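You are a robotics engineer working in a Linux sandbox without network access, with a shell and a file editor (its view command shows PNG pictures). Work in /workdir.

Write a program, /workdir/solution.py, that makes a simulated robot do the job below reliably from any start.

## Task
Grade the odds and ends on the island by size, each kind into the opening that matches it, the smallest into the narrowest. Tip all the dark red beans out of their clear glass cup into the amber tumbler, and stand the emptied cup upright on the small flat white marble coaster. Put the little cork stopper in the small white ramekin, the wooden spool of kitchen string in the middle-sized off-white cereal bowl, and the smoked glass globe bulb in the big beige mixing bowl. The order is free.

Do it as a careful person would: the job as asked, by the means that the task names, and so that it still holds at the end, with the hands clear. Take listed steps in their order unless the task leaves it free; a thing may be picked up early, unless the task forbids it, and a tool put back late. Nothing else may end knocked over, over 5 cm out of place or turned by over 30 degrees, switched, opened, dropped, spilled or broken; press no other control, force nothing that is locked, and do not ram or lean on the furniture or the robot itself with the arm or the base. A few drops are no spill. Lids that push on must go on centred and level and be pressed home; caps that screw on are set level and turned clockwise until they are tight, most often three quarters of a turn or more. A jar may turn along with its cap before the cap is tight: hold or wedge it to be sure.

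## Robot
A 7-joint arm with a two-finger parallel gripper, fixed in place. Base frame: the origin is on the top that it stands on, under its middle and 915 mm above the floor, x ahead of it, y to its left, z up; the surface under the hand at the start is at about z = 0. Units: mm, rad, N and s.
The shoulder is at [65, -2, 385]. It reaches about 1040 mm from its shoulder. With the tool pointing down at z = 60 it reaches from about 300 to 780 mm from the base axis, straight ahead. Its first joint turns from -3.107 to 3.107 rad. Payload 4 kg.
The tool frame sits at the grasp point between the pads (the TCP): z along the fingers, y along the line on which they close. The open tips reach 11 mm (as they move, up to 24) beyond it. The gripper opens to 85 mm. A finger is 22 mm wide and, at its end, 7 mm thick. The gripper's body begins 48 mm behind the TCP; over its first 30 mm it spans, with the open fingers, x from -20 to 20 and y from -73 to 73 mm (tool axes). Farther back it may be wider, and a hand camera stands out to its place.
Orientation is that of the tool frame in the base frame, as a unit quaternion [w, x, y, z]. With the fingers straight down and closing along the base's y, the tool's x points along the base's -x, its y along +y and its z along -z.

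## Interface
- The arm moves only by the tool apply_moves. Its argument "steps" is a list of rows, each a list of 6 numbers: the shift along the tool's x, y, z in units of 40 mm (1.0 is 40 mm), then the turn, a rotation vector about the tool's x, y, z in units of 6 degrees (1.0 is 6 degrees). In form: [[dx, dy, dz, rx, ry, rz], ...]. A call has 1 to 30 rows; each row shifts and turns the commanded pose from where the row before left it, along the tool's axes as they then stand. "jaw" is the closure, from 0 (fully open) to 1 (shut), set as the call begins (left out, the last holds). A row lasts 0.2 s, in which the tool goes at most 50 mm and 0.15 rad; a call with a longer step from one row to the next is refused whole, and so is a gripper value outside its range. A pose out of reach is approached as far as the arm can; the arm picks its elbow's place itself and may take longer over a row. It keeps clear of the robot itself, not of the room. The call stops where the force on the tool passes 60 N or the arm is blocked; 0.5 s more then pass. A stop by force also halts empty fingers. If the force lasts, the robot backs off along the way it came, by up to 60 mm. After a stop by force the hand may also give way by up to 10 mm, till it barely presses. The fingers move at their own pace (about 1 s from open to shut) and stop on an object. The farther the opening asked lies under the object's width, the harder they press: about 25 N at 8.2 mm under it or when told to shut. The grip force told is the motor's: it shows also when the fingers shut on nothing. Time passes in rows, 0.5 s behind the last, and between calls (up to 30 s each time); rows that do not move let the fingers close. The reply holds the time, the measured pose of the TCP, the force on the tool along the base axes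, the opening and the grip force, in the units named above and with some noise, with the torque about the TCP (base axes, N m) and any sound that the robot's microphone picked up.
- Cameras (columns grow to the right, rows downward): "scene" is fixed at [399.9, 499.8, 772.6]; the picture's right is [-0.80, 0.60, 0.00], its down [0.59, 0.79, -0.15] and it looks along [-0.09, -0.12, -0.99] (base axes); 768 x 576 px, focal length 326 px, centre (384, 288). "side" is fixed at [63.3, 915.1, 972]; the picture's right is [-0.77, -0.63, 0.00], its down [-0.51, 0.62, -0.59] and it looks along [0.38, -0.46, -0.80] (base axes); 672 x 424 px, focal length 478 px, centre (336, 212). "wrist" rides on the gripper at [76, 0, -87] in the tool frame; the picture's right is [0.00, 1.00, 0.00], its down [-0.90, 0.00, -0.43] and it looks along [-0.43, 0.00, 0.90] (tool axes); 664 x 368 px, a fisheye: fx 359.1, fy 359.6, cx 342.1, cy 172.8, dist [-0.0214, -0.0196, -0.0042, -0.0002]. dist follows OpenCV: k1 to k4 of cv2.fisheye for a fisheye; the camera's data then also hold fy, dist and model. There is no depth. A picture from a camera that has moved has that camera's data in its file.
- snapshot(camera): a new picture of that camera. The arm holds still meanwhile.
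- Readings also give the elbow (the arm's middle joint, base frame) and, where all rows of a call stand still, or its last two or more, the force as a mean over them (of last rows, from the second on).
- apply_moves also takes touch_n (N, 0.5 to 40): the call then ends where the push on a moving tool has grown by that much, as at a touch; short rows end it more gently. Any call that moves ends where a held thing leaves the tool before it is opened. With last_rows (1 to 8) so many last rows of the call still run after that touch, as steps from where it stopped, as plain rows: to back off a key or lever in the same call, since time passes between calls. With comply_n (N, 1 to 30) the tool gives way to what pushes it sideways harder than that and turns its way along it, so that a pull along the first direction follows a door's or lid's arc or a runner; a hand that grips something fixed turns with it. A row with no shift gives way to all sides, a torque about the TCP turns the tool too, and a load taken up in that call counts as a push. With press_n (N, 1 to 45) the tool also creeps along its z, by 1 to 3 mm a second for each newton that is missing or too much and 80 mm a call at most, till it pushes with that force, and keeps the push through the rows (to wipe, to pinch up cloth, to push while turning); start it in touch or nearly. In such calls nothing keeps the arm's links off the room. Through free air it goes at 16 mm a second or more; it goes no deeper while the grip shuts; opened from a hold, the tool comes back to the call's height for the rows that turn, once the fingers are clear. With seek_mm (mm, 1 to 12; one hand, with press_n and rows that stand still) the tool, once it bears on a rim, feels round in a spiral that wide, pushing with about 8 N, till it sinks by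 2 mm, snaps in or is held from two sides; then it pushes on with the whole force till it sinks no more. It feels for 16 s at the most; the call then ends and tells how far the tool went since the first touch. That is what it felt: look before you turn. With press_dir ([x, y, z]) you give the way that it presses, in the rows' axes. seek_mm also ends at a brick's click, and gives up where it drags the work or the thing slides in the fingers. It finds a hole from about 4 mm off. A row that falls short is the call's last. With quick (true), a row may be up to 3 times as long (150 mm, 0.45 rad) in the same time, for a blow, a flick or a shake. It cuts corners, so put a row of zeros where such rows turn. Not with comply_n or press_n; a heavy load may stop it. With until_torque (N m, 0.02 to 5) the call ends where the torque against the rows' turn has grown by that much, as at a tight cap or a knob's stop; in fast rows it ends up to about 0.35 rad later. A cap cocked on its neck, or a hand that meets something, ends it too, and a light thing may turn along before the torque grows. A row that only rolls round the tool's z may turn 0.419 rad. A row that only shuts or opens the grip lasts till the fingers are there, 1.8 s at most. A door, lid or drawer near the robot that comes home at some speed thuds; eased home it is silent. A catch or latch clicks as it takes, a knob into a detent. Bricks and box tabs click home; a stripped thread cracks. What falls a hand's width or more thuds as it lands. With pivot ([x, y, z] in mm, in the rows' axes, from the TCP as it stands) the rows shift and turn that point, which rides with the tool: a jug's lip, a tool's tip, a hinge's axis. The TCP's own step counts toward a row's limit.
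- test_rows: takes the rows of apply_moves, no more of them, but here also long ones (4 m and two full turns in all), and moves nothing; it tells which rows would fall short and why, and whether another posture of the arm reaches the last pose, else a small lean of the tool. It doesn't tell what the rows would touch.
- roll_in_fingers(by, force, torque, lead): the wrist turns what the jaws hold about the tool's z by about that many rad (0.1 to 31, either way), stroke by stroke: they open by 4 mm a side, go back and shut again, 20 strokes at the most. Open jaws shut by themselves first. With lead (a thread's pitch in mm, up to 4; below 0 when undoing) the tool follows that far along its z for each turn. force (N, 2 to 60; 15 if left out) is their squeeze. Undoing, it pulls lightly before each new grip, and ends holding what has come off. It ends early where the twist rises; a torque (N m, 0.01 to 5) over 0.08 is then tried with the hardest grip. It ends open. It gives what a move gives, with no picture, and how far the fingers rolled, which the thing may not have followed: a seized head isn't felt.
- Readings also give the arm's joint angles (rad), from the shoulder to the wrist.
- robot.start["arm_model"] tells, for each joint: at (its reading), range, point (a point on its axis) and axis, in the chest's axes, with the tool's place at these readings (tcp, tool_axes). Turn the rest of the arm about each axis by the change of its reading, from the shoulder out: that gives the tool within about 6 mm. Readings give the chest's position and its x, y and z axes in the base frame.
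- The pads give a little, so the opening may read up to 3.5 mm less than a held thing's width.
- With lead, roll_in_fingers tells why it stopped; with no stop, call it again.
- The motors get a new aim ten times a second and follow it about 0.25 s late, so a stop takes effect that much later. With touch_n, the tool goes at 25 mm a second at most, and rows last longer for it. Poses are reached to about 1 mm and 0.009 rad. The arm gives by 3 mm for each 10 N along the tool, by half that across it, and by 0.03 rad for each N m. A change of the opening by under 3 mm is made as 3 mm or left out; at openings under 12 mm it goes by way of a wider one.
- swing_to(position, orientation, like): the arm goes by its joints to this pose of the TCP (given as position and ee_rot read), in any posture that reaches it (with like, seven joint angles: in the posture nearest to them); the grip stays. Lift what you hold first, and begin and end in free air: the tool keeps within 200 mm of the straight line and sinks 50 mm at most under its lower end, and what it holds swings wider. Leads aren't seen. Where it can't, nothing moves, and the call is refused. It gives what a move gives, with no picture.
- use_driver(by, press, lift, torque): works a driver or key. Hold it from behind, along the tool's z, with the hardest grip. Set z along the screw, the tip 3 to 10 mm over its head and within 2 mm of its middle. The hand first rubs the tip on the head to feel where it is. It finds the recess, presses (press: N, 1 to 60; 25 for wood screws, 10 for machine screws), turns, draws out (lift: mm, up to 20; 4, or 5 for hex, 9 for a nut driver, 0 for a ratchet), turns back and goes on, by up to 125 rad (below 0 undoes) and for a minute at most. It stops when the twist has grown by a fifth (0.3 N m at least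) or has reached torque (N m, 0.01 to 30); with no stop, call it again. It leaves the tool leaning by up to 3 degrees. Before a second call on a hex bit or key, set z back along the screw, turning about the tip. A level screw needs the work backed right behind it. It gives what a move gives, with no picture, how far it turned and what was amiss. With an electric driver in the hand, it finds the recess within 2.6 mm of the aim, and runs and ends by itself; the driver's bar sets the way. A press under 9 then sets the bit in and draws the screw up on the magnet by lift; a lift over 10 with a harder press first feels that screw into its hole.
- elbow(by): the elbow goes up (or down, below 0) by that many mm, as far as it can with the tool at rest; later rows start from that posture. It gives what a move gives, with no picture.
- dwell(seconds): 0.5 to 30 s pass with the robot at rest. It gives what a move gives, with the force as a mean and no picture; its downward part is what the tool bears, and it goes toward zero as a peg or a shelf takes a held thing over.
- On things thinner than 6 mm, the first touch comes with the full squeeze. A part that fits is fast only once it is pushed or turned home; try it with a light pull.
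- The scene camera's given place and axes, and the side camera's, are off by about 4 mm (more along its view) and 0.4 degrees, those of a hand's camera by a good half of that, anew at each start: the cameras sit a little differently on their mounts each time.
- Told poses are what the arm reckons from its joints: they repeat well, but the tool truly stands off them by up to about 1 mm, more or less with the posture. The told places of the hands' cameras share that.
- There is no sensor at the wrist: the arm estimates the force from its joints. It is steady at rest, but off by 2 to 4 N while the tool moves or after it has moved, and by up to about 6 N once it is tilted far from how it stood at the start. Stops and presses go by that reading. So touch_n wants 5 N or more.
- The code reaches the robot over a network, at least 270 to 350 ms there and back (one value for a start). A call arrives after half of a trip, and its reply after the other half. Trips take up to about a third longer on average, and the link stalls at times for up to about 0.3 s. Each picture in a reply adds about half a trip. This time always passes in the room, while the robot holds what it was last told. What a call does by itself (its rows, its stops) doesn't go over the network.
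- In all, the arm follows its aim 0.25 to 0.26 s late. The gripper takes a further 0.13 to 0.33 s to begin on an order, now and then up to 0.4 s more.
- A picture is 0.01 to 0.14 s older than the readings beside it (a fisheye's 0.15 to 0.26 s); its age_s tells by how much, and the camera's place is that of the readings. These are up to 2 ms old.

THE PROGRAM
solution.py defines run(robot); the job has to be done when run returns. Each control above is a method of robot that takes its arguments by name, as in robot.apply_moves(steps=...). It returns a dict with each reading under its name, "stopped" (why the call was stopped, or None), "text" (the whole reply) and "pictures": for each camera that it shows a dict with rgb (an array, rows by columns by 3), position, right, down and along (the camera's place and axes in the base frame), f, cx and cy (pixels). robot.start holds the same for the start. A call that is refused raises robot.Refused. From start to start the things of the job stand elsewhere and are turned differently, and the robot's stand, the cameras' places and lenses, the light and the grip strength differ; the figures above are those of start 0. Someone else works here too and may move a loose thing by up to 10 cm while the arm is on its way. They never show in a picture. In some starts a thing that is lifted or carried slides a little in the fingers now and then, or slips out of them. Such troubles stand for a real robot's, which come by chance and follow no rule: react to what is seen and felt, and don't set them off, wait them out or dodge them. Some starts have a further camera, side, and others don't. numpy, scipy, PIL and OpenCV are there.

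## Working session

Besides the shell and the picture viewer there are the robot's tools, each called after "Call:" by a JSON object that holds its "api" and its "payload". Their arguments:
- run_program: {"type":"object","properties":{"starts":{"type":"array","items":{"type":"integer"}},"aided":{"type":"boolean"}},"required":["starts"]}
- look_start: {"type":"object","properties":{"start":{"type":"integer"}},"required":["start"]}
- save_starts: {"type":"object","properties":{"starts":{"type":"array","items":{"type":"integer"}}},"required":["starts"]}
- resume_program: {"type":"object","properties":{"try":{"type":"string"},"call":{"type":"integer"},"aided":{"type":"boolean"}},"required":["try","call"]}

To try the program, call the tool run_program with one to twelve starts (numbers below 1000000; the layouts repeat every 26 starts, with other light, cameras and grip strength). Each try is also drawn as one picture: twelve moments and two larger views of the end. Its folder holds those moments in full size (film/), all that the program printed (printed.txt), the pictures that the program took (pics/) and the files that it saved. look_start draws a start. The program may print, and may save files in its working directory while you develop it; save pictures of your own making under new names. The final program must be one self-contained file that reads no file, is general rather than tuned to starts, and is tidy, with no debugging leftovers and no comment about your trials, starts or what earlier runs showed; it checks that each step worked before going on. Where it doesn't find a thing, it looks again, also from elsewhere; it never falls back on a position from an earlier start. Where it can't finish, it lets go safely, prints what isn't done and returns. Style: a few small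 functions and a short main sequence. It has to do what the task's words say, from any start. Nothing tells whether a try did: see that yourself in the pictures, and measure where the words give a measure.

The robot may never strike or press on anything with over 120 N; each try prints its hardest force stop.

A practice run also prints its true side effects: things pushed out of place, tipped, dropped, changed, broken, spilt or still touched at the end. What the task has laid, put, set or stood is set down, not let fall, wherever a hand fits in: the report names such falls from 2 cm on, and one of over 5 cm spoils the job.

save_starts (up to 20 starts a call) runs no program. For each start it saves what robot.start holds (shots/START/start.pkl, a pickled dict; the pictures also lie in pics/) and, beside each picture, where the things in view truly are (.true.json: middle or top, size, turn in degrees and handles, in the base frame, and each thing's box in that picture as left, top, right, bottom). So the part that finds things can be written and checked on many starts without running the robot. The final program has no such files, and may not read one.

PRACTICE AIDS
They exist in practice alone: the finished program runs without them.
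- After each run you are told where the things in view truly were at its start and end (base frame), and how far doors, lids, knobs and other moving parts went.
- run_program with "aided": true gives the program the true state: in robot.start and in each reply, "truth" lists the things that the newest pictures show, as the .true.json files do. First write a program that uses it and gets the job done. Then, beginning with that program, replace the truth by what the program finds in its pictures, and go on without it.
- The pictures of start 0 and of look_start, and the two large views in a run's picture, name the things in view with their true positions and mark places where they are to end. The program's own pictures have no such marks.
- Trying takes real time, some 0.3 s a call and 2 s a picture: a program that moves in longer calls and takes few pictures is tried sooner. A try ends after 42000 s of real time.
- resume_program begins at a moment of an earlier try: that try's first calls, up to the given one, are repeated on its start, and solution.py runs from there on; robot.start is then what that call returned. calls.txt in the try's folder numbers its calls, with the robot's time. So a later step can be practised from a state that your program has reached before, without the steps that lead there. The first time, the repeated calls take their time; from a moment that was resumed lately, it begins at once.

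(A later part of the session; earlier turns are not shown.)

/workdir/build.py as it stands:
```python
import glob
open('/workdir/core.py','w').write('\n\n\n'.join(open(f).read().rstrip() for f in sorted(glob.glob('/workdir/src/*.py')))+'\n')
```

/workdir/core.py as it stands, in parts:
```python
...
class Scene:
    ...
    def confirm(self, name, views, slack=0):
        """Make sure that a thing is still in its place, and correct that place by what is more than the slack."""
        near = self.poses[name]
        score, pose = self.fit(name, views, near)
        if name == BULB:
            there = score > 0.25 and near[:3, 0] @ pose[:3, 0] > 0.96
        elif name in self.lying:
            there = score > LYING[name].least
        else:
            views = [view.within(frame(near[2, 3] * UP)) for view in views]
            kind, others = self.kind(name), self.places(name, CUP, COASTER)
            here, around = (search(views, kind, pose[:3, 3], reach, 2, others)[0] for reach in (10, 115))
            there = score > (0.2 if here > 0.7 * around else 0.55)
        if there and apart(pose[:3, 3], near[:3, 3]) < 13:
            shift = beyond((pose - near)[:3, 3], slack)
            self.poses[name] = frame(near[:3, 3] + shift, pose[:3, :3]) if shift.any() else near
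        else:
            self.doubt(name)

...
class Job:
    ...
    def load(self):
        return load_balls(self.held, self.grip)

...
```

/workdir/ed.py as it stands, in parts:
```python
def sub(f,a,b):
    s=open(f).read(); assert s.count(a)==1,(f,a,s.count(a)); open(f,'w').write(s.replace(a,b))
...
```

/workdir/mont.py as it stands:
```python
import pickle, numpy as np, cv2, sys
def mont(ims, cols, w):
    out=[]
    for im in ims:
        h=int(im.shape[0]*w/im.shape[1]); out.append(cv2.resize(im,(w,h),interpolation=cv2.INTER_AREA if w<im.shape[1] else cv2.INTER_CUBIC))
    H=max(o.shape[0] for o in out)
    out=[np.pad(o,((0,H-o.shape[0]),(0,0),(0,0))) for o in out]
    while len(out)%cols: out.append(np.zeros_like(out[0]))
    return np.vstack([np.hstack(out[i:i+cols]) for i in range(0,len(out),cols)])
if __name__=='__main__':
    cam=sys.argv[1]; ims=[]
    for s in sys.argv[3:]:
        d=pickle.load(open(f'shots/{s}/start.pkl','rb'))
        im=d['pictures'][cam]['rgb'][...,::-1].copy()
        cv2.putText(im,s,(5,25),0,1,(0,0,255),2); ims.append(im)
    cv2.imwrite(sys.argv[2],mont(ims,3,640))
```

```bash
cd /workdir && cat src/f_plans.py src/g_job.py; ps aux | grep mock | head; cat m1.txt | tail -7
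```

```text
# ---------------------------------------------------------------- plans

SLANTS = deg(np.arange(-90, 91, 10))
ROOM_ENOUGH = 0  # the score under which the cup is rather set down and taken with another grip
# Ways to hold the cup: pitch, height, how far short of its axis, and cost.
CUP_GRIPS = ((15, 45, 2, 1), (20, 45, 2, 0.5), (25, 48, 2, 0), (30, 48, 2, 0), (35, 55, 2, 1), (40, 65, 5, 2),
             (35, 88, 5, 4), (42, 86, 6, 4), (50, 81, 7, 5))
# The lip over which the beans run: its bearings on the cup to choose from, how far it stays short of
# the tumbler's middle, and for some tilts its height over the tumbler's rim.
LIP_SIDES = deg([-90, -78, -65, -52, -42, 42, 52, 65, 78, 90])
LIP_SHORT = 12
LIP_HEIGHTS = ((45, 50), (72, 20), (90, 4), (113, -3))


def load_balls(name, grip):
    """Balls in the tool frame that cover a held thing."""
    around = heading(np.arange(8) * np.pi / 4)
    if name == BULB:
        points = np.r_[36 * around, [(0, 0, -36), (0, 0, 36), (-60, 0, 0), (-88, 0, 0)]]
    else:
        radius, height = KINDS[name].radius, KINDS[name].height
        points = np.concatenate([(radius - 8) * around + z * UP for z in (8, height / 2, height - 8)])
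    return np.c_[carried(np.linalg.inv(grip), points), np.full(len(points), 9)]


def grips(name, lying):
    """Ways to hold a thing: the tool's pose in the thing's axes, and what that way costs."""
    if name == CUP:
        return [(frame((-short, 0, height), aim(0, deg(pitch))), cost) for pitch, height, short, cost in CUP_GRIPS]
    if name != BULB:
        height, back = (23, 11) if name == CORK else (40, 0)
        return [(backed(frame((height - 5 * lying) * UP, aim(0, deg(pitch))), back), abs(pitch - 75) / 10)
                for pitch in range(50 if lying else 40, 91, 10)]
    ways = []
    for lean, tip in itertools.product((-6, 2, 10, 18), range(-20, 21, 4)):
        grip = frame((-40, 0, 0), roll(deg(tip)) @ aim(0, deg(90 + lean)))
        lying = frame(KINDS[BULB].height * UP, nod(-BULB_TILT)) @ grip
        corners = carried(lying, np.array([(x, y, 0) for x in (-11, 11) for y in (-47, 47)]))
        depth = min((corners[:, 2].min() - 3) / -lying[2, 2], 13)
        if depth > 4:
            ways.append((backed(grip, 18 - depth), (13 - depth) / 2 + abs(lean - 2) / 8))
    return ways


def pick_options(arm, scene, name, grip):
    """The poses in which a thing can be taken with a grip, and their scores."""
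    if name == BULB:
        turns, costs = [0.0], 0
    elif name in scene.lying:
        turns = deg(np.add.outer((0, 90, 180, 270), (-15, 0, 15)).ravel())
        costs = 3 * abs(np.sin(turns)) + 6 * abs(np.sin(2 * turns))
    else:
        turns, costs = arm.bearing(scene.place(name)) + SLANTS, 2 * abs(SLANTS)
    goals = scene.poses[name] @ frame(axes=yaw(turns)) @ grip
    paths = np.stack([*(backed(goals, by) for by in (150, 100, 50, 0)), raised(goals, 60), raised(goals, 120)], 1)
    hand, obstacles = hand_balls(JAWS[name].wide), scene.obstacles(name, COASTER)
    return goals, arm.merit(paths, hand, obstacles, strain_cost=2 * (name == CUP)) - costs


def rest_options(arm, scene, name, grip, from_here=False):
    """The poses in which a held thing can come to rest in its place, where the tool starts for each, and scores."""
    target = PLACE_FOR[name]
    floor, bearing = scene.place(target) + FLOOR[target] * UP, arm.bearing(scene.place(target))
    if name == BULB:
        slants, tilts = (values.ravel() for values in np.meshgrid(deg(np.arange(-150, 151, 15)), (18, 12, 6)))
        level = roll(-np.arctan2(grip[1, 2], -grip[2, 2]))
        rests = frame(floor, yaw(bearing + slants)) @ frame((28, 0, KINDS[BULB].height), nod(-deg(tilts)) @ level)
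        costs = abs(slants) + (18 - tilts) / 3
    else:
        rests, costs = frame(floor, yaw(bearing + SLANTS)), 2 * abs(SLANTS)
    goals = rests @ grip
    paths = np.stack([raised(goals, 120), raised(goals, 60), goals, backed(goals, 50), backed(goals, 110)], 1)
    hand, obstacles = hand_balls(JAWS[name].release), scene.obstacles(name, COASTER)
    return rests, paths[:, 0], arm.merit(paths, hand, obstacles, from_here, strain_cost=2 * (name == CUP)) - costs


def pour_path(tumbler, grip, way, tilts, jiggle=0.0):
    """Tool poses that tilt the cup with its lip in the tumbler's mouth, jiggling it along its axis.

    The way is the lip's bearing on the cup, and the bearing in which the beans run out.
    """
    side, toward = way
    heights = KINDS[TUMBLER].height + np.interp(tilts, *zip(*LIP_HEIGHTS))
    lips = frame(tumbler - LIP_SHORT * heading(toward) + np.outer(heights, UP), yaw(toward) @ nod(deg(tilts)))
    depths = KINDS[CUP].height + jiggle * (-1) ** np.arange(len(tilts))
    return lips @ frame((-KINDS[CUP].radius, 0, 0) - np.outer(depths, UP), yaw(-side)) @ grip


def pour_options(arm, scene, grip, from_here=False):
    """The ways in which the cup can be tipped over the tumbler, where the tool starts for each, and scores."""
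    tumbler = scene.place(TUMBLER)
    sides, slants = (values.ravel() for values in np.meshgrid(LIP_SIDES, SLANTS))
    ways = np.c_[sides, arm.bearing(tumbler) + slants + sides]
    paths = np.array([pour_path(tumbler, grip, way, [45, 58, 72, 72, 82, 92, 103, 114, 125]) for way in ways])
    paths[:, :3] = raised(paths[:, :3], 50)
    cup = load_balls(CUP, grip)
    room = gaps(carried(paths, cup[:, :3]), cup[:, 3], scene.obstacles(CUP, TUMBLER)).min(-1)
    scores = np.minimum(arm.merit(paths, hand_balls(75), scene.obstacles(CUP), from_here, strain_cost=9), room)
    swivel = max(grip[2, 3] - 45, 0) ** 2 / 50 * (0.3 + np.cos(sides))  # held high, the cup may turn in the fingers
    return ways, paths[:, 0], scores - 1.5 * abs(slants) - 2 * abs(abs(sides) - deg(80)) - swivel


def plan_pick(arm, scene, name, pouring, may_regrip):
    """The grip that suits the whole of a thing's journey best, or else a part of it, and where to take it."""
    ways, costs = zip(*grips(name, name in scene.lying))
    goals, scores = map(np.array, zip(*(pick_options(arm, scene, name, grip) for grip in ways)))
    picks, rests = scores.max(1), [rest_options(arm, scene, name, grip)[2].max() for grip in ways]
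    journeys = [(picks, rests)]
    if pouring:
        pours = [pour_options(arm, scene, grip)[2].max() for grip in ways]
        journeys = [(picks, pours, rests)] + [(picks, pours), (picks, rests)] * may_regrip
    stages = next((stages for stages in journeys if np.min(stages, 0).max() > ROOM_ENOUGH), journeys[0])
    worth = np.min(stages, 0) + 0.3 * np.mean(stages, 0) - costs
    best = worth.argmax()
    if worth[best] < -20:
        raise Setback(f"there is no room to handle the {name}")
    return ways[best], goals[best, scores[best].argmax()]
# ---------------------------------------------------------------- the job

class Job:
    """The steps of the job, and what they have come to so far."""

    def __init__(self, robot):
        self.arm = Arm(robot)
        self.scene = Scene(self.arm)
        self.held, self.grip, self.origin = None, None, None
        self.left = list(PLACE_FOR)
        self.may_regrip, self.in_doubt = True, True

    def note_held(self, name):
        self.held, self.arm.laden = name, name == CUP and not self.scene.poured

    def load(self):
        return load_balls(self.held, self.grip)

    def balls(self):
        return np.r_[hand_balls(self.arm.opening), self.load()]

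    def carry(self, goal):
        self.arm.travel(goal, self.balls(), self.scene.obstacles())
        self.check_hold()

    def check_hold(self):
        if not JAWS[self.held].least < self.arm.opening < JAWS[self.held].most:
            raise Setback(f"the {self.held} is not in the fingers")

    def follow_rim(self, view):
        """Note how far the cup has slid in the fingers."""
        self.grip = frame(-rim_shift(view, self.arm.pose @ np.linalg.inv(self.grip))) @ self.grip

    def find(self, name):
        """Look for what the next steps with a thing need, unless it is known."""
        scene, pouring = self.scene, name == CUP and not self.scene.poured
        if self.held:
            for target in scene.doubted & {PLACE_FOR[name], TUMBLER, CUP} - {name}:
                scene.look_round(target, self.balls(), self.load())
            return
        needed = {name, PLACE_FOR[name], *[TUMBLER] * pouring}
        if self.in_doubt or needed - scene.poses.keys():
            sought = needed if scene.poured and name == CUP else KINDS.keys() - (PLACE_FOR.keys() - self.left)
            scene.survey([other for other in KINDS if other in sought], needed)
        for missing in needed - scene.poses.keys():
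            raise Setback(f"the {missing} is not to be seen")
        if name == BULB:
            scene.look_round(BULB, hand_balls(85))

    def pick(self, name):
        arm, scene = self.arm, self.scene
        grip, goal = plan_pick(arm, scene, name, name == CUP and not self.scene.poured, self.may_regrip)
        hold = np.linalg.inv(scene.poses[name]) @ goal
        arm.reach(backed(goal, 150), scene.obstacles())
        scene.confirm(name, [scene.look()])
        arm.glide(backed(scene.poses[name] @ hold, 65), 30, jaw=closure(JAWS[name].wide))
        view = scene.look()
        scene.confirm(name, [view], slack=15 * (name == BULB))
        scene.watch_glasses(view, name)
        arm.glide(scene.poses[name] @ hold, 12, touch_n=12)
        arm.jaws(0)
        if not JAWS[name].least < arm.opening < JAWS[name].most:
            arm.jaws(JAWS[name].wide)
            raise Setback(f"the fingers did not close on the {name}")
        self.note_held(name)
        self.grip, self.origin = grip, arm.pose
        del scene.poses[name]
        arm.rise(arm.pose[2, 3] + 130, 10 if name == CUP else 20)
        self.check_hold()

    def carry_to_best(self, options):
        """Go to the start of the best path, and choose anew if the arm arrives in a posture that spoils it."""
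        self.arm.lift_elbow()
        chosen = None
        for _ in range(3):
            choices, starts, scores = options(from_here=True)
            if chosen is not None and scores[chosen] > min(scores.max() - 4, 8):
                break
            chosen = scores.argmax()
            self.carry(starts[chosen])
        return choices[chosen]

    def pour(self):
        arm, scene = self.arm, self.scene
        way = self.carry_to_best(functools.partial(pour_options, arm, scene, self.grip))

        def path(tilts, jiggle=0.0):
            return pour_path(scene.place(TUMBLER), self.grip, way, tilts, jiggle)

        def take_aim():
            view = scene.look()
            self.follow_rim(view)
            scene.confirm(TUMBLER, [view], slack=3)

        try:
            arm.glide(raised(path([54, 63, 72]), 50), 12, 0.05)
            take_aim()
            arm.glide(path([72]), 8, touch_n=8)
            arm.glide(path(np.arange(73, 87)), 3)
            take_aim()
            arm.glide(path(np.r_[86.5:95:0.25, 95:114:0.1], jiggle=2.5), 8)
            arm.glide(path(np.arange(114, 126)), 3)
            arm.robot.dwell(seconds=1.5)
            self.check_hold()
            self.scene.poured = True
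        finally:
            tilt = np.degrees(np.arccos((arm.pose @ np.linalg.inv(self.grip))[2, 2]))
            back = path(np.linspace(max(tilt, 45), 45, 7))
            arm.send([raised(pose, by) for pose, by in zip(back[1:], (5, 15, 30, 50, 50, 50))], 15, 0.08)
        arm.laden = False

    def set_down(self, goal):
        """Lower the held thing until it touches."""
        arm, name = self.arm, self.held
        for _ in range(3):
            height = arm.pose[2, 3]
            touched = arm.send(raised(goal, -28), 2, touch_n=5)
            if not touched or arm.pose[2, 3] < goal[2, 3] + 12 or height - arm.pose[2, 3] < 4:
                break
        self.check_hold()
        if not touched:
            raise Setback(f"the {name} found nothing to stand on")

    def let_go(self):
        self.arm.jaws(max(JAWS[self.held].release, self.arm.opening + 8))
        self.note_held(None)
        self.scene.unmoved.clear()
        self.arm.send([backed(self.arm.pose, 50), backed(self.arm.pose, 120)], 20)

    def carry_over_place(self, name):
        """Bring the held thing over its place; the pose in which it is to rest, in the axes of that place."""
        options = functools.partial(rest_options, self.arm, self.scene, name, self.grip)
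        _, starts, scores = options()
        if options(from_here=True)[2].max() < min(scores.max() - 6, 6):
            self.arm.untwist(starts[scores.argmax()])
        return np.linalg.inv(self.scene.poses[PLACE_FOR[name]]) @ self.carry_to_best(options)

    def put(self, name):
        arm, scene, target = self.arm, self.scene, PLACE_FOR[name]
        rest = self.carry_over_place(name)
        scene.confirm(target, scene.fixed_views() if name == BULB else [scene.look()], slack=15 * (name == BULB))
        if arm.send(raised(scene.poses[target] @ rest @ self.grip, 40), 20, touch_n=10):
            scene.doubted.add(target)
            raise Setback(f"the way down to the {target} was cut short")
        if name != BULB:
            view = scene.look()
            scene.confirm(target, [view])
            scene.watch_glasses(view, target)
        if name == CUP:
            self.follow_rim(view)
            if self.scene.poured:
                self.check_empty(view)
        goal = scene.poses[target] @ rest @ self.grip
        arm.glide(raised(goal, 30), 10)
        self.set_down(goal)
        self.let_go()

    def check_empty(self, view):
        floor = self.arm.pose @ np.linalg.inv(self.grip) @ frame(6 * UP)
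        if coloured_area(view, floor, 35, BEANS) > 10:
            self.scene.poured = False
            raise Setback("there are still beans in the cup")

    def check_placed(self, name):
        scene, target = self.scene, PLACE_FOR[name]
        view, kind, floor = scene.look(), KINDS[name], frame(scene.place(target) + FLOOR[target] * UP)
        if name == CUP:
            score, place = pinpoint([view.within(floor)], kind, 0 * UP, 35)
            if score < 0.2:
                raise Setback("the cup does not stand on the coaster")
            scene.poses[CUP] = floor @ frame(place)
            if np.linalg.norm(place) > 14:
                raise Setback("the cup stands over the coaster's edge")
        else:
            colour = FLANGE if name == SPOOL else kind.colour
            if coloured_area(view, raised(floor, kind.level), HOLLOW[target], colour) < 0.25 * kind.radius ** 2:
                raise Setback(f"the {name} is not in the {target}")

    def draw_clear(self):
        """After a setback, take the hand up out of the way, and open it if it is empty."""
        arm = self.arm
        if self.held:
            arm.jaws(0)
            if arm.opening < JAWS[self.held].least:
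                self.note_held(None)
        if not self.held and arm.pose[2, 3] < 150:
            arm.send(backed(arm.pose, 90), 20)
        with contextlib.suppress(Setback):
            arm.rise(230, 10)
        if not self.held:
            arm.jaws(85)

    def put_back(self):
        """Set the held thing down where it came from."""
        arm = self.arm
        with contextlib.suppress(Setback):
            self.carry(raised(self.origin, 120))
        with contextlib.suppress(Setback):
            self.set_down(raised(arm.pose, self.origin[2, 3] - arm.pose[2, 3]))
        self.scene.poses[self.held] = frame((arm.pose @ np.linalg.inv(self.grip))[:3, 3])
        self.let_go()

    def needs_regrip(self, options):
        return self.may_regrip and options[2].max() < ROOM_ENOUGH - 3

    def empty_cup(self):
        """Pour the beans out; where there is little room, change the grip before or after."""
        if not self.scene.poured and self.needs_regrip(pour_options(self.arm, self.scene, self.grip)):
            self.put(CUP)
            self.may_regrip = False
            self.check_placed(CUP)
            self.pick(CUP)
        if not self.scene.poured:
            self.pour()
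        if self.needs_regrip(rest_options(self.arm, self.scene, CUP, self.grip)):
            self.put_back()
            self.may_regrip = False
            self.pick(CUP)

    def take_to_place(self, name):
        """One try with a thing, from wherever the last one ended."""
        self.find(name)
        self.in_doubt = False
        if not self.held:
            if name != CUP and self.scene.support(self.scene.place(name)) == PLACE_FOR[name]:
                return
            self.pick(name)
        if name == CUP:
            self.empty_cup()
        self.put(name)
        self.check_placed(name)

    def see_to(self, name):
        """Take one thing to its place, with a fresh look and a new try after each setback."""
        for _ in range(TRIES):
            try:
                self.take_to_place(name)
                self.scene.filled.add(PLACE_FOR[name])
                self.left.remove(name)
                return
            except Setback as setback:
                print(f"{name}: {setback}")
                self.in_doubt = True
                self.draw_clear()
        if self.held:
            self.put_back()


def run(robot):
    job = Job(robot)
    for name in 2 * list(PLACE_FOR):
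        if name in job.left:
            job.see_to(name)
    job.draw_clear()
    if not job.scene.poured:
        print(f"not done: the beans are not all in the {TUMBLER}")
    for name in job.left:
        print(f"not done: the {name} is not in its place ({PLACE_FOR[name]})")
agent     4269  0.0  0.0   4320  2696 ?        S    02:52   0:00 grep mock
15 bulb p16@71 14 14 | spoo p22@90 5 5 | cork p17@80 8 8 | bean p18@30 15 15 | 13 20 | z327 j3 0.78 slack 0.32 sw1 el0 st0.0 rows811 6s
16 bulb p15@75 13 13 | spoo p22@90 3 3 | cork p21@80 8 8 | bean p20@30 14 14 | 21 21 | z375 j3 1.25 slack 0.25 sw1 el0 st0.0 rows790 6s
17 bulb p18@78 12 12 | spoo p22@80 5 5 | cork p21@80 8 8 | bean p15@20 13 14 | 17 17 | z368 j3 0.88 slack 0.38 sw1 el0 st0.5 rows787 6s
18 bulb p17@78 13 13 | spoo p14@70 -1 1 | cork p16@80 8 8 | bean p21@30 13 13 | 22 22 | z371 j3 0.94 slack 0.36 sw1 el0 st0.0 rows797 6s
19 bulb p15@75 14 14 | spoo p22@90 5 5 | cork p8@80 6 8 | bean p14@30 14 15 | 18 18 | z359 j3 1.28 slack 0.19 sw1 el0 st0.0 rows801 6s
20 bulb p15@75 14 14 | spoo p22@70 1 1 | cork p21@80 8 8 | bean p22@40 3 3 | 7 7 | z417 j3 0.84 slack 0.39 sw1 el0 st0.0 rows815 6s
21 bulb p17@78 12 12 | spoo p22@90 5 5 | cork p7@80 8 8 | bean p5@25 15 15 | 21 21 | z333 j3 0.94 slack 0.38 sw1 el0 st2.2 rows820 7s
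```

```bash
cd /workdir && sleep 30; tail -6 m1.txt; cat e28.py; cat dev.py; cat ed.py; cat lg.py
```

```text
20 bulb p15@75 14 14 | spoo p22@70 1 1 | cork p21@80 8 8 | bean p22@40 3 3 | 7 7 | z417 j3 0.84 slack 0.39 sw1 el0 st0.0 rows815 6s
21 bulb p17@78 12 12 | spoo p22@90 5 5 | cork p7@80 8 8 | bean p5@25 15 15 | 21 21 | z333 j3 0.94 slack 0.38 sw1 el0 st2.2 rows820 7s
22 bulb p19@69 10 10 | spoo p22@80 5 5 | cork p20@70 6 6 | bean p12@15 10 9 | 14 14 | z294 j3 1.08 slack 0.41 sw1 el0 st0.4 rows816 6s
23 bulb p17@78 13 13 | spoo p12@80 2 4 | cork p14@90 9 9 | bean p12@25 12 12 | 19 19 | z353 j3 0.93 slack 0.32 sw1 el0 st0.0 rows820 6s
24 bulb p14@75 14 14 | spoo p22@90 5 5 | cork p18@80 8 8 | bean p8@50 22 22 | p22@30 15 15 | 22 22 | z402 j3 0.76 slack 0.37 sw1 el0 st1.3 rows890 8s
25 bulb p15@75 11 11 | spoo p22@90 5 5 | cork p21@80 8 8 | bean p21@30 15 15 | 22 22 | z411 j3 0.70 slack 0.34 sw1 el0 st0.0 rows789 6s
from e25 import *
import collections
R=collections.defaultdict(list); rng=np.random.default_rng(0)
for d in sorted(glob.glob('runs/02[078]_*')):
    if d.endswith('128'): continue
    S=load(d[5:]); tour=[mk(r,c) for n,c,r in S if 'tour' in n][:10]; off=camera_offset(tour,world(S,14))
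    L={l.split()[1]:' '.join(l.split()[2:-1]) for l in open(d+'/log.txt') if l.startswith(' ok')}
    for i,(n,c,r) in enumerate(S):
        k=L.get(n.split()[0])
        if k not in KINDS or k in(BULB,MIXING): continue
        P=world(S,i); v=mk(r,c); v=v.moved(v.pose@off); ot={o:P[o] for o in P if o not in(k,CUP,COASTER) and apart(P[o],P[k])>60}
        for j in range(5):
            near=P[k]+(j>0)*rng.uniform(25,100)*heading(rng.uniform(0,6.3)); s,p=pinpoint([v],KINDS[k],near,14)
            h,a=(search([v],KINDS[k],p,q,2,ot)[0] for q in(10,115)) if s>.15 else(0,1)
            R[k].append((j>0,s,h/(a+1e-6),apart(p,near)))
for k,x in R.items():
    x=np.array(x); f=x[:,0]>0; o=[]
    for ratio in(.99,.7,.5):
        acc=(x[:,1]>np.where(x[:,2]>ratio,.2,.55))&(x[:,3]<13); o.append(f'{ratio}: miss {(~acc[~f]).sum()}/{(~f).sum()} false {acc[f].sum()}/{f.sum()}')
    print(k,*o,'min true',np.sort(x[~f,1])[:3].round(2).tolist(),'false',np.sort(x[f&(x[:,2]>.7),1])[-3:].round(2).tolist(),sep=' | ')
import sys,os,pickle,time,traceback
sys.path.insert(0,'/workdir')
import core
from core import *
NAMES={'bean cup':CUP,'amber tumbler':TUMBLER,'marble coaster':COASTER,'cork stopper':CORK,'ramekin':RAMEKIN,'kitchen string spool':SPOOL,'cereal bowl':CEREAL,'smoked globe bulb':BULB,'mixing bowl':MIXING}
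np.set_printoptions(precision=1,suppress=True,linewidth=200)
class Spy:
    def __init__(s,robot): s.r=robot; s.start=robot.start; s.Refused=robot.Refused; s.shots=[]; s.moves=[]; s.T={}; s.job=None; s.n=0; s.last=robot.start; s.note(robot.start)
    def note(s,r):
        for t in r.get('truth',[]):
            n=NAMES.get(t['name'])
            if not n: continue
            if n in s.T and not(s.job and s.job.held==n) and np.linalg.norm(np.subtract(t['centre'],s.T[n]['centre']))>4 and n!=getattr(s,'was',None): print('  MOVED',n,s.T[n]['centre'],t['centre'],t.get('tilt'),'tcp',s.last['position'])
            s.T[n]=t
        s.was=s.job and s.job.held
    def __getattr__(s,k):
        f=getattr(s.r,k)
        def g(**kw):
            s.n+=1
            try: r=f(**kw)
            except s.r.Refused as e: print('  REFUSED',k,str(e)[:150]); raise
            if k=='snapshot':
                who=[fr.name+str(fr.lineno) for fr in traceback.extract_stack()[:-1] if 'core' in fr.filename or 'solution' in fr.filename or fr.name=='run'][-2]
                r['arm']={a:b for a,b in s.last.items() if a not in('pictures','truth')}; s.shots.append((f'{s.n} {who}',kw['camera'],r))
            else:
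                if r.get('stopped') and 'as much as was asked' not in str(r['stopped']): print('  STOP',s.n,str(r['stopped'])[:160],r['position'],r['force'])
                for l in r['text'].split('\n'):
                    if 'sound' in l or 'heard' in l or 'thud' in l: print('  SOUND',s.n,l[:120])
                s.last=r; s.moves.append((s.n,k,{a:b for a,b in r.items() if a not in('pictures',)}))
            s.note(r); return r
        return g
def true_place(spy,n):
    t=spy.T.get(n)
    if t is None: return None
    c=np.array(t['centre'],float)
    return c+(18*heading(deg(t['yaw']+3)) if n==BULB else 0)
def run(robot,hook=None):
    sys.stdout=open('log.txt','w',buffering=1); spy=Spy(robot); t0=time.time()
    def wrap(cls,name,after):
        f=getattr(cls,name)
        def g(self,*a,**k):
            r=f(self,*a,**k); after(self,r,*a,**k); return r
        setattr(cls,name,g)
    def err(sc,n):
        p=true_place(spy,n); return '' if p is None or n not in sc.poses else round(float(apart(p,sc.place(n))))
    wrap(Job,'__init__',lambda j,r,*a: setattr(spy,'job',j))
    wrap(Scene,'survey',lambda sc,r,*a: print('survey',spy.n,{n[:4]:err(sc,n) for n in sc.poses},len(sc.clutter),sc.mount[:3,3]))
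    wrap(Scene,'look_round',lambda sc,r,n,*a: print(' round',spy.n,n,err(sc,n)))
    wrap(Scene,'confirm',lambda sc,r,n,*a,**k: print(' ok',spy.n,n,err(sc,n)))
    wrap(Arm,'jaws',lambda a,r,o: print(' jaws',spy.n,o,a.opening))
    wrap(Job,'pick',lambda j,r,n: print('picked',spy.n,n,j.arm.opening,'pitch',round(np.degrees(np.arcsin(-j.origin[2,2]))),j.arm.angles))
    wrap(Job,'pour',lambda j,r: print('poured',spy.n,j.arm.angles))
    wrap(Job,'check_placed',lambda j,r,n: print('placed',spy.n,n,spy.last['t'],spy.T.get(n,{}).get('tilt'),round(float(apart(true_place(spy,n),true_place(spy,PLACE_FOR[n])))) if n in spy.T else ''))
    f0=core.rim_shift
    def rs(*a): r=f0(*a); print(' rim',spy.n,r); return r
    core.rim_shift=rs
    f1=core.coloured_area
    def ca(*a): r=f1(*a); print(' area',spy.n,round(r)); return r
    core.coloured_area=ca
    wrap(Job,'set_down',lambda j,r,goal: print(' touch',spy.n,(j.arm.pose-goal)[:3,3],j.arm.opening))
    f3=Arm.merit
    def me(a,paths,*x,**k):
        r=f3(a,paths,*x,**k); who=traceback.extract_stack()[-2].name
        if who in('travel','best_from_here') and r.max()<5: print('  low',who,spy.n,round(r.max(),1))
        return r
    Arm.merit=me
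    def sent(a,r,poses,*x,**k):
        e=(a.pose-np.reshape(poses,(-1,4,4))[-1])[:3,3]
        if not r and np.linalg.norm(e)>5: print('  off',spy.n,traceback.extract_stack()[-4].name,e,a.angles)
    wrap(Arm,'send',sent)
    W=[(0,0)]; f4=core.pour_path
    def ppath(t,g,way,*a,**k): W[0]=way; return f4(t,g,way,*a,**k)
    core.pour_path=ppath; dw=spy.dwell
    def dwell(**k):
        r=dw(**k); j=spy.job
        if j.held==CUP and CUP in spy.T: W.append((yaw(-W[0][1])@(spy.T[CUP]['centre']-(j.arm.pose@np.linalg.inv(j.grip)@frame(50*UP))[:3,3]-(spy.T[TUMBLER]['centre']-j.scene.place(TUMBLER)-50*UP))).round())
        return r
    spy.dwell=dwell
    if hook: hook(spy)
    try:
        core.run(spy); j=spy.job; a=j.arm
        print('elbow',round(min(m[2]['elbow'][2] for m in spy.moves)),[l for m in spy.moves for l in m[2]['text'].split('\n') if 'leant' in l or 'out of reach' in l and m[1]!='elbow'][:2])
        if TUMBLER in j.scene.poses:
            p=j.scene.place(TUMBLER); above=frame(p+80*UP,aim(a.bearing(p),deg(np.interp(apart(p,a.foot),(450,950),(75,40))))); vs=[]
            for aside in(-150,150,0):
                with contextlib.suppress(Setback): a.reach(above@frame((55,aside,-190)),j.scene.obstacles()); vs.append(j.scene.look())
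            places=grid(p,260,1.5); share=colour_share(vs,places+4*UP,BEANS)*(apart(places,p)>33)
            for v in vs: share=share*(apart(places+(v.pose[:3,3]-places)*100/v.pose[2,3],p)>34)
            k,lab,st,cen=cv2.connectedComponentsWithStats(np.uint8(share>.45))
            print('STRAYS',[(*(yaw(-W[0][1])@(places[lab==i].mean(0)-p))[:2].round().astype(int).tolist(),int(st[i,4]*2.25)) for i in range(1,k) if st[i,4]>8],'side',round(np.degrees(W[0][0])),*W[1:])
            if getattr(hook,'tour',0): j.scene.tour(j.scene.middle_bearing([]),0); j.scene.fixed_views()
    except Exception: traceback.print_exc(file=sys.stdout); print('CRASH',file=sys.stderr)
    finally:
        print('end',spy.last['t'],round(time.time()-t0))
        for _,c,r in spy.shots:
            p=r['pictures'][c]; r['pictures']={c:{**p,'rgb':cv2.imencode('.jpg',p['rgb'][...,::-1],[1,97])[1]}}
        pickle.dump(spy.moves,open('moves.pkl','wb'))
        pickle.dump(spy.shots,open('shots.pkl','wb'))

def drop(spy):
    f=Job.carry; done=set()
    def c(j,goal):
        if j.held in(SPOOL,CORK) and j.held not in done:
            done.add(j.held); a=j.arm; P=a.pose
            a.glide(a.drawn_in(frame(P[:3,3]-20*UP,aim(a.bearing(P[:3,3])+np.random.uniform(-.6,.6),deg(35)))),30); a.jaws(85); a.jaws(0); j.check_hold()
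        f(j,goal)
    Job.carry=c
def sub(f,a,b):
    s=open(f).read(); assert s.count(a)==1,(f,a,s.count(a)); open(f,'w').write(s.replace(a,b))
def between(f,a,b,new):
    s=open(f).read(); i=s.index(a); j=s.index(b,i) if b else len(s); open(f,'w').write(s[:i]+new+s[j:])
import sys,glob,re
for d in sorted(glob.glob(f'runs/{sys.argv[1]}_*'),key=lambda s:int(s.split('start')[1])):
    L=open(d+'/log.txt').read().split('\n'); out=[]
    for l in L:
        w=l.split()
        if not w: continue
        if w[0]=='survey':
            e=[int(x) for x in re.findall(r"': (\d+)",l)]; out.append(f'S{len(e)}:{max(e,default=-1)}')
        elif w[0] in('ok','round'):
            if w[-1].isdigit() and int(w[-1])>4: out.append(l.strip())
        elif w[0]=='jaws':
            if w[2]=='0': out.append(w[3])
        elif w[0]=='picked': out[-1]+='>'+re.search(r' ([\d.]+) pitch (\d+)',l).expand(r'\1@\2')
        elif w[0]=='touch':
            z=float(l.split(']')[0].split()[-1]); out.append(f't{z:.0f}/{w[-1]}')
        elif w[0]=='rim':
            v=[float(x) for x in l.split('[')[1].strip(']').split()]
            if max(map(abs,v))>4 or not any(v): out.append('rim'+str(v))
        elif w[0]=='area':
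            if 0<int(w[2])<300: out.append('area'+w[2])
        elif w[0]=='placed': out.append(f'{w[2]}✓'+(w[-1] if w[-1].isdigit() else ''))
        elif w[0]=='poured': out.append('P')
        else: out.append('«'+l.strip()[:170]+'»')
    print(d.split('start')[1],' '.join(out))
```

```bash
cd /workdir && python - <<'E'
from ed import *
sub('src/e_scene.py',"there = score > (0.2 if here > 0.7 * around else 0.55)","there = score > np.interp(here / (around + 1e-9), (0.5, 0.8, 1), (0.55, 0.34, 0.2))")
E
python build.py && wc -l core.py
```

```text
1209 core.py
```

Call:
{"api": "run_program", "payload": {"starts": [176,151,168,173], "aided": true}}

```text
start 176: the program ran to its end; ended at 356 s after 151 calls; force stops 0; side effects: none; picture: runs/029_start176/film.png
truly, at the start (base frame, mm): bean cup middle [654.0, 470.0, 50.0], turned -77.0 degrees; amber tumbler middle [758.0, 384.0, 50.0], turned 140.0 degrees; marble coaster middle [825.0, 491.0, 4.0], turned 48.0 degrees; cork stopper middle [370.0, 491.0, 17.0], turned 84.0 degrees; ramekin middle [649.0, 135.0, 20.0], turned -54.0 degrees; kitchen string spool middle [558.0, 619.0, 30.0], turned 76.0 degrees; cereal bowl middle [496.0, 49.0, 30.0], turned 164.0 degrees; smoked globe bulb middle [322.0, 616.0, 44.0], turned -39.0 degrees; mixing bowl middle [341.0, 247.0, 45.0], turned 37.0 degrees
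truly, at the end (base frame, mm): bean cup middle [825.0, 490.0, 58.0], turned -107.0 degrees; amber tumbler middle [758.0, 384.0, 50.0], turned 140.0 degrees; marble coaster middle [825.0, 491.0, 4.0], turned 48.0 degrees; cork stopper middle [648.0, 135.0, 24.0], turned 39.0 degrees; ramekin middle [649.0, 135.0, 20.0], turned -54.0 degrees; kitchen string spool middle [491.0, 52.0, 37.0], turned -21.0 degrees; cereal bowl middle [496.0, 49.0, 30.0], turned 164.0 degrees; smoked globe bulb middle [360.0, 253.0, 51.0], turned 43.0 degrees; mixing bowl middle [341.0, 247.0, 45.0], turned 37.0 degrees

start 151: the program ran to its end; ended at 348 s after 155 calls; force stops 0; side effects: none; picture: runs/029_start151/film.png
truly, at the start (base frame, mm): bean cup middle [637.0, 785.0, 50.0], turned 43.0 degrees; amber tumbler middle [599.0, 353.0, 50.0], turned -35.0 degrees; marble coaster middle [567.0, 661.0, 4.0], turned 79.0 degrees; cork stopper middle [677.0, 393.0, 17.0], turned 129.0 degrees; ramekin middle [558.0, 240.0, 20.0], turned -39.0 degrees; kitchen string spool middle [474.0, 455.0, 30.0], turned -24.0 degrees; cereal bowl middle [437.0, 124.0, 30.0], turned -121.0 degrees; smoked globe bulb middle [230.0, 684.0, 44.0], turned -31.0 degrees; mixing bowl middle [310.0, 312.0, 45.0], turned 42.0 degrees
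truly, at the end (base frame, mm): bean cup middle [568.0, 663.0, 58.0], turned 43.0 degrees; amber tumbler middle [599.0, 353.0, 50.0], turned -35.0 degrees; marble coaster middle [567.0, 661.0, 4.0], turned 79.0 degrees; cork stopper middle [559.0, 239.0, 24.0], turned 92.0 degrees; ramekin middle [558.0, 240.0, 20.0], turned -39.0 degrees; kitchen string spool middle [437.0, 124.0, 37.0], turned -52.0 degrees; cereal bowl middle [437.0, 124.0, 30.0], turned -121.0 degrees; smoked globe bulb middle [324.0, 310.0, 51.0], turned 54.0 degrees; mixing bowl middle [310.0, 312.0, 45.0], turned 42.0 degrees
truly, parts that move: baking cabinet right drawer slides from 0 (shut) to 460 (open) mm: 0 at the start, 0 to 0 on the way, 0 at the end

start 168: the program ran to its end; ended at 946 s after 451 calls; force stops 0; side effects: none; picture: runs/029_start168/film.png
truly, at the start (base frame, mm): bean cup middle [493.0, 457.0, 50.0], turned 4.0 degrees; amber tumbler middle [846.0, 512.0, 50.0], turned -20.0 degrees; marble coaster middle [709.0, 618.0, 4.0], turned -31.0 degrees; cork stopper middle [617.0, 438.0, 17.0], turned -44.0 degrees; ramekin middle [555.0, 294.0, 20.0], turned 50.0 degrees; kitchen string spool middle [355.0, 503.0, 30.0], turned -155.0 degrees; cereal bowl middle [426.0, 63.0, 30.0], turned 120.0 degrees; smoked globe bulb middle [273.0, 662.0, 44.0], turned -31.0 degrees; mixing bowl middle [319.0, 318.0, 45.0], turned -41.0 degrees
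truly, at the end (base frame, mm): bean cup middle [710.0, 618.0, 58.0], turned 53.0 degrees; amber tumbler middle [846.0, 512.0, 50.0], turned -19.0 degrees; marble coaster middle [709.0, 618.0, 4.0], turned -31.0 degrees; cork stopper middle [557.0, 294.0, 24.0], turned -131.0 degrees; ramekin middle [555.0, 294.0, 20.0], turned 50.0 degrees; kitchen string spool middle [424.0, 63.0, 37.0], turned 176.0 degrees; cereal bowl middle [426.0, 63.0, 30.0], turned 120.0 degrees; smoked globe bulb middle [335.0, 314.0, 37.0], turned 16.0 degrees; mixing bowl middle [319.0, 318.0, 45.0], turned -41.0 degrees
truly, parts that move: baking cabinet right drawer slides from 0 (shut) to 460 (open) mm: 0 at the start, 0 to 0 on the way, 0 at the end

start 173: the program ran to its end; ended at 404 s after 187 calls; force stops 0; side effects: none; picture: runs/029_start173/film.png
truly, at the start (base frame, mm): bean cup middle [783.0, 577.0, 50.0], turned -178.0 degrees; amber tumbler middle [863.0, 368.0, 50.0], turned -63.0 degrees; marble coaster middle [710.0, 423.0, 4.0], turned -126.0 degrees; cork stopper middle [584.0, 341.0, 17.0], turned 41.0 degrees; ramekin middle [706.0, 240.0, 20.0], turned 67.0 degrees; kitchen string spool middle [568.0, 488.0, 30.0], turned 14.0 degrees; cereal bowl middle [518.0, 82.0, 30.0], turned 3.0 degrees; smoked globe bulb middle [286.0, 614.0, 44.0], turned -29.0 degrees; mixing bowl middle [346.0, 271.0, 45.0], turned -39.0 degrees
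truly, at the end (base frame, mm): bean cup middle [708.0, 420.0, 58.0], turned -163.0 degrees; amber tumbler middle [863.0, 368.0, 50.0], turned -63.0 degrees; marble coaster middle [710.0, 423.0, 4.0], turned -126.0 degrees; cork stopper middle [706.0, 240.0, 24.0], turned 64.0 degrees; ramekin middle [706.0, 240.0, 20.0], turned 67.0 degrees; kitchen string spool middle [519.0, 81.0, 37.0], turned -18.0 degrees; cereal bowl middle [518.0, 82.0, 30.0], turned 3.0 degrees; smoked globe bulb middle [351.0, 280.0, 51.0], turned 107.0 degrees; mixing bowl middle [346.0, 271.0, 45.0], turned -39.0 degrees
truly, parts that move: baking cabinet right drawer slides from 0 (shut) to 460 (open) mm: 0 at the start, 0 to 0 on the way, 0 at the end
```

```bash
cd /workdir; python lg.py 029
```

```text
151 S9:4 74.4>74.4@75 t2/74.4 bulb✓27 56.7>56.7@90 t1/56.7 spool✓0 23.9>23.9@80 t2/23.9 cork✓1 74.1>74.1@25 rim[0.0, 0.0, 0.0] rim[0.0, 0.0, 0.0] P t1/74.1 bean✓2 «elbow 339 []» «STRAYS [(-118, 27, 117)] side 42 [-1.  0. -2.]» «end 347.0 1130»
168 S9:3 74.5 «STOP 43 stopped in row 5: the held thing left the tool; the commanded pose is now the measured one [259.4, 674.1, 115.6] [-0.1, 2.2, -0.2]» «bulb: a move was cut short (stopped in row 5: the held thing left the tool; the commanded pose is now the measured one)» 0.0 S9:4 «bulb: the bulb is not where it was» S9:4 «bulb: the bulb is not where it was» S9:4 «bulb: the bulb is not where it was» S9:4 «bulb: the bulb is not where it was» S9:5 «MOVED spool [355.0, 503.0, 30.0] [340.0, 507.0, 30.0] 1 tcp [355.9, 502.5, 105.6]» «MOVED spool [340.0, 507.0, 30.0] [294.0, 517.0, 30.0] 0 tcp [355.9, 502.5, 105.6]» «spool: the spool is not where it was» «MOVED spool [294.0, 517.0, 30.0] [271.0, 522.0, 30.0] 0 tcp [355.5, 501.9, 195.3]» S9:5 58.3>58.3@90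 t0/58.3 spool✓2 23.9>23.9@80 t1/23.9 cork✓2 73.9>73.9@20 rim[0.0, -0.0, 0.0] P t-2/73.2 bean✓1 73.5>73.5@78 «STOP 365 stopped in row 7: the held thing left the tool; the commanded pose is now the measured one [313.8, 486.6, 180.3] [-2.0, 0.7, 0.5]» «bulb: a move was cut short (stopped in row 7: the held thing left the tool; the commanded pose is now the measured one)» 0.0 S7:6 ok 405 bulb 6 ok 407 bulb 6 69.2>69.2@80 t-1/68.8 bulb✓33 «elbow 263 []» «STRAYS [] side 90 [ 9. -2. -8.]» «end 943.9 2698»
173 S9:2 73.6>73.6@79 t1/73.1 bulb✓26 57.5>57.5@80 t-0/57.5 spool✓1 «MOVED cork [584.0, 341.0, 17.0] [567.0, 352.0, 17.0] 0 tcp [573.2, 333.1, 98.0]» «MOVED cork [567.0, 352.0, 17.0] [525.0, 376.0, 17.0] 0 tcp [573.2, 333.1, 98.0]» «cork: the cork is not where it was» «MOVED cork [525.0, 376.0, 17.0] [507.0, 386.0, 17.0] 0 tcp [559.9, 324.1, 186.4]» S7:2 23.9>23.9@90 t1/23.9 cork✓0 74.8>74.8@20 rim[-0.0, -0.0, 0.0] P rim[-0.0, -0.0, 0.0] t0/74.8 bean✓4 «elbow 358 []» «STRAYS [] side -78 [-1. -2.  1.]» «end 402.0 1233»
176 S9:3 73.9>69.6@75 t2/65.5 bulb✓37 55.7>55.7@70 ok 63 cereal bowl 5 t5/55.2 spool✓6 24.0>24.0@80 t-1/23.5 cork✓1 74.9>76.8@30 rim[-8.3, 1.1, -22.1] rim[7.8, -2.3, -10.4] P t3/76.8 bean✓1 «elbow 347 []» «STRAYS [] side -42 [1. 2. 3.]» «end 354.0 1117»
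```

```bash
cd /workdir && cat sv.py; cat last.py; sed -n 1,60p runs/029_start168/log.txt | cut -c1-200; python last.py 029
```

```text
# sv.py out-cols size run:regex[:cam] ...
import pickle,cv2,sys,numpy as np,re
from mont import mont
ims=[]
for a in sys.argv[3:]:
    run,rx,*cam=a.split(':'); b,s=run.split('_')
    for n,c,r in pickle.load(open(f'runs/{b}_start{s}/shots.pkl','rb')):
        if c==(cam or ['wrist'])[0] and re.search(rx,n):
            im=cv2.imdecode(r['pictures'][c]['rgb'],1); cv2.putText(im,f'{s} {n}',(5,25),0,.8,(0,0,255),2); ims.append(im)
cv2.imwrite('v/a.png',mont(ims,int(sys.argv[1]),int(sys.argv[2]))); print(len(ims))
import pickle,cv2,sys,glob
from mont import mont
ims=[]
for d in sorted(glob.glob(f'runs/{sys.argv[1]}_*')):
    n,c,r=pickle.load(open(d+'/shots.pkl','rb'))[-1]; im=cv2.imdecode(r['pictures'][c]['rgb'],1); cv2.putText(im,d.split('start')[1],(5,25),0,.8,(0,0,255),2); ims.append(im[:300,60:620])
import numpy as np
while len(ims)%3: ims.append(ims[0]*0)
cv2.imwrite('v/a.png',np.vstack([np.hstack(ims[i:i+3]) for i in range(0,len(ims),3)]))
survey 26 {'bean': 1, 'ambe': 1, 'spoo': 1, 'mixi': 1, 'cere': 0, 'rame': 0, 'coas': 0, 'bulb': 3, 'cork': 1} 154 [ 1.7 -1.9  0.6]
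 round 34 bulb 2
 ok 38 bulb 3
 ok 40 bulb 3
 jaws 42 0 74.5
  STOP 43 stopped in row 5: the held thing left the tool; the commanded pose is now the measured one [259.4, 674.1, 115.6] [-0.1, 2.2, -0.2]
bulb: a move was cut short (stopped in row 5: the held thing left the tool; the commanded pose is now the measured one)
 jaws 44 0 0.0
 jaws 47 85 84.7
survey 74 {'bean': 2, 'ambe': 1, 'spoo': 1, 'mixi': 1, 'cere': 1, 'rame': 0, 'coas': 0, 'cork': 1, 'bulb': 4} 142 [ 1.6 -1.1  1.1]
 round 82 bulb 3
 ok 86 bulb 3
bulb: the bulb is not where it was
 jaws 91 85 84.7
survey 118 {'bean': 2, 'ambe': 1, 'spoo': 1, 'mixi': 1, 'cere': 0, 'rame': 0, 'coas': 0, 'cork': 1, 'bulb': 4} 131 [ 1.3 -1.7  0.8]
 round 126 bulb 3
 ok 130 bulb 3
bulb: the bulb is not where it was
 jaws 135 85 84.7
survey 162 {'bean': 2, 'ambe': 1, 'spoo': 0, 'mixi': 1, 'cere': 0, 'rame': 0, 'coas': 1, 'cork': 1, 'bulb': 4} 144 [ 1.4 -2.3  0.5]
 round 170 bulb 4
bulb: the bulb is not where it was
 jaws 176 85 84.7
survey 203 {'bean': 1, 'ambe': 1, 'spoo': 1, 'mixi': 1, 'cere': 0, 'rame': 0, 'coas': 1, 'cork': 0, 'bulb': 4} 136 [ 1.7 -2.4  0.6]
 round 211 bulb 4
bulb: the bulb is not where it was
 jaws 217 85 84.7
survey 244 {'bean': 2, 'ambe': 1, 'spoo': 0, 'mixi': 1, 'cere': 1, 'rame': 0, 'coas': 0, 'cork': 1, 'bulb': 5} 146 [ 1.7 -1.7  1.1]
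 ok 246 spool 1
  MOVED spool [355.0, 503.0, 30.0] [340.0, 507.0, 30.0] 1 tcp [355.9, 502.5, 105.6]
  MOVED spool [340.0, 507.0, 30.0] [294.0, 517.0, 30.0] 0 tcp [355.9, 502.5, 105.6]
spool: the spool is not where it was
  MOVED spool [294.0, 517.0, 30.0] [271.0, 522.0, 30.0] 0 tcp [355.5, 501.9, 195.3]
 jaws 251 85 84.7
survey 278 {'bean': 2, 'ambe': 1, 'spoo': 0, 'mixi': 1, 'cere': 0, 'rame': 0, 'coas': 1, 'cork': 1, 'bulb': 5} 146 [ 1.6 -2.1  0.8]
 ok 280 spool 0
 ok 282 spool 0
 jaws 284 0 58.3
picked 285 spool 58.3 pitch 90 [ 1.1  0.8 -0.1  1.4  0.1  0.9 -0.6]
 ok 287 cereal bowl 0
 ok 289 cereal bowl 1
 touch 291 [0.1 0.3 0.2] 58.3
 jaws 292 74 73.9
 area 294 2989
placed 294 spool 584.7 0 2
 ok 297 cork 1
 ok 299 cork 1
 jaws 301 0 23.9
picked 302 cork 23.9 pitch 80 [ 0.6  1.2  0.   0.5 -0.2  1.4  1.5]
 ok 304 ramekin 1
 ok 306 ramekin 1
 touch 308 [1.2 0.8 1. ] 23.9
 jaws 309 36 36.5
 area 311 465
placed 311 cork 622.2 0 2
 ok 315 bean cup 2
 ok 317 bean cup 2
 jaws 319 0 73.9
picked 320 bean cup 73.9 pitch 20 [ 1.4  1.2  0.3  1.2  1.   1.2 -2.4]
 rim 323 [ 0. -0.  0.]
```

View /workdir/v/a.png

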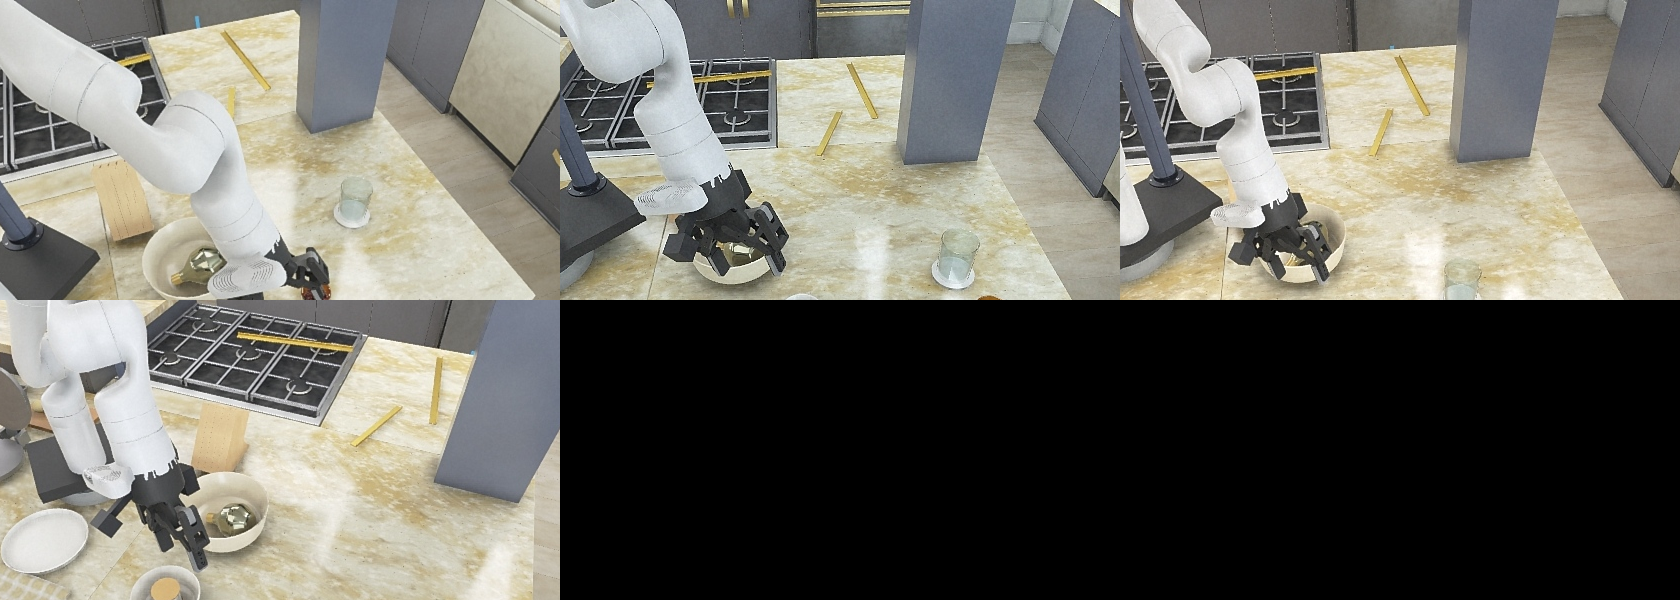

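```bash
cd /workdir && python - <<'E'
import pickle
for s in (151,168):
    S=pickle.load(open(f'runs/029_start{s}/shots.pkl','rb'))
    print(s,[n for n,c,r in S if c=='wrist' and 'tour' not in n])
E
python sv.py 3 560 '029_168:^(82|86|88|130|132|17[34]|21[45]) ' '029_151:run'
```

```text
151 ['3 survey743', '28 look_round793', '30 look_round793', '32 look_round793', '38 pick1006', '40 pick1008', '52 check_placed1117', '54 pick1006', '56 pick1008', '61 put1092', '63 put1097', '68 check_placed1117', '71 pick1006', '73 pick1008', '78 put1092', '80 put1097', '85 check_placed1117', '87 pick1006', '89 pick1008', '97 take_aim1042', '100 take_aim1042', '114 put1092', '116 put1097', '121 check_placed1117', '127 run86', '129 run86', '131 run86']
168 ['3 survey743', '28 look_round793', '30 look_round793', '32 look_round793', '38 pick1006', '40 pick1008', '50 survey743', '76 look_round793', '78 look_round793', '80 look_round793', '86 pick1006', '88 pick1008', '94 survey743', '120 look_round793', '122 look_round793', '124 look_round793', '130 pick1006', '132 pick1008', '138 survey743', '164 look_round793', '166 look_round793', '168 look_round793', '174 pick1006', '179 survey743', '205 look_round793', '207 look_round793', '209 look_round793', '215 pick1006', '220 survey743', '246 pick1006', '248 pick1008', '254 survey743', '280 pick1006', '282 pick1008', '287 put1092', '289 put1097', '294 check_placed1117', '297 pick1006', '299 pick1008', '304 put1092', '306 put1097', '311 check_placed1117', '315 pick1006', '317 pick1008', '323 take_aim1042', '326 take_aim1042', '340 put1092', '342 put1097', '347 check_placed1117', '349 look_round793', '351 look_round793', '353 look_round793', '359 pick1006', '361 pick1008', '371 survey743', '397 look_round793', '399 look_round793', '401 look_round793',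 '405 pick1006', '407 pick1008', '419 check_placed1117', '423 run86', '425 run86', '427 run86']
9
```

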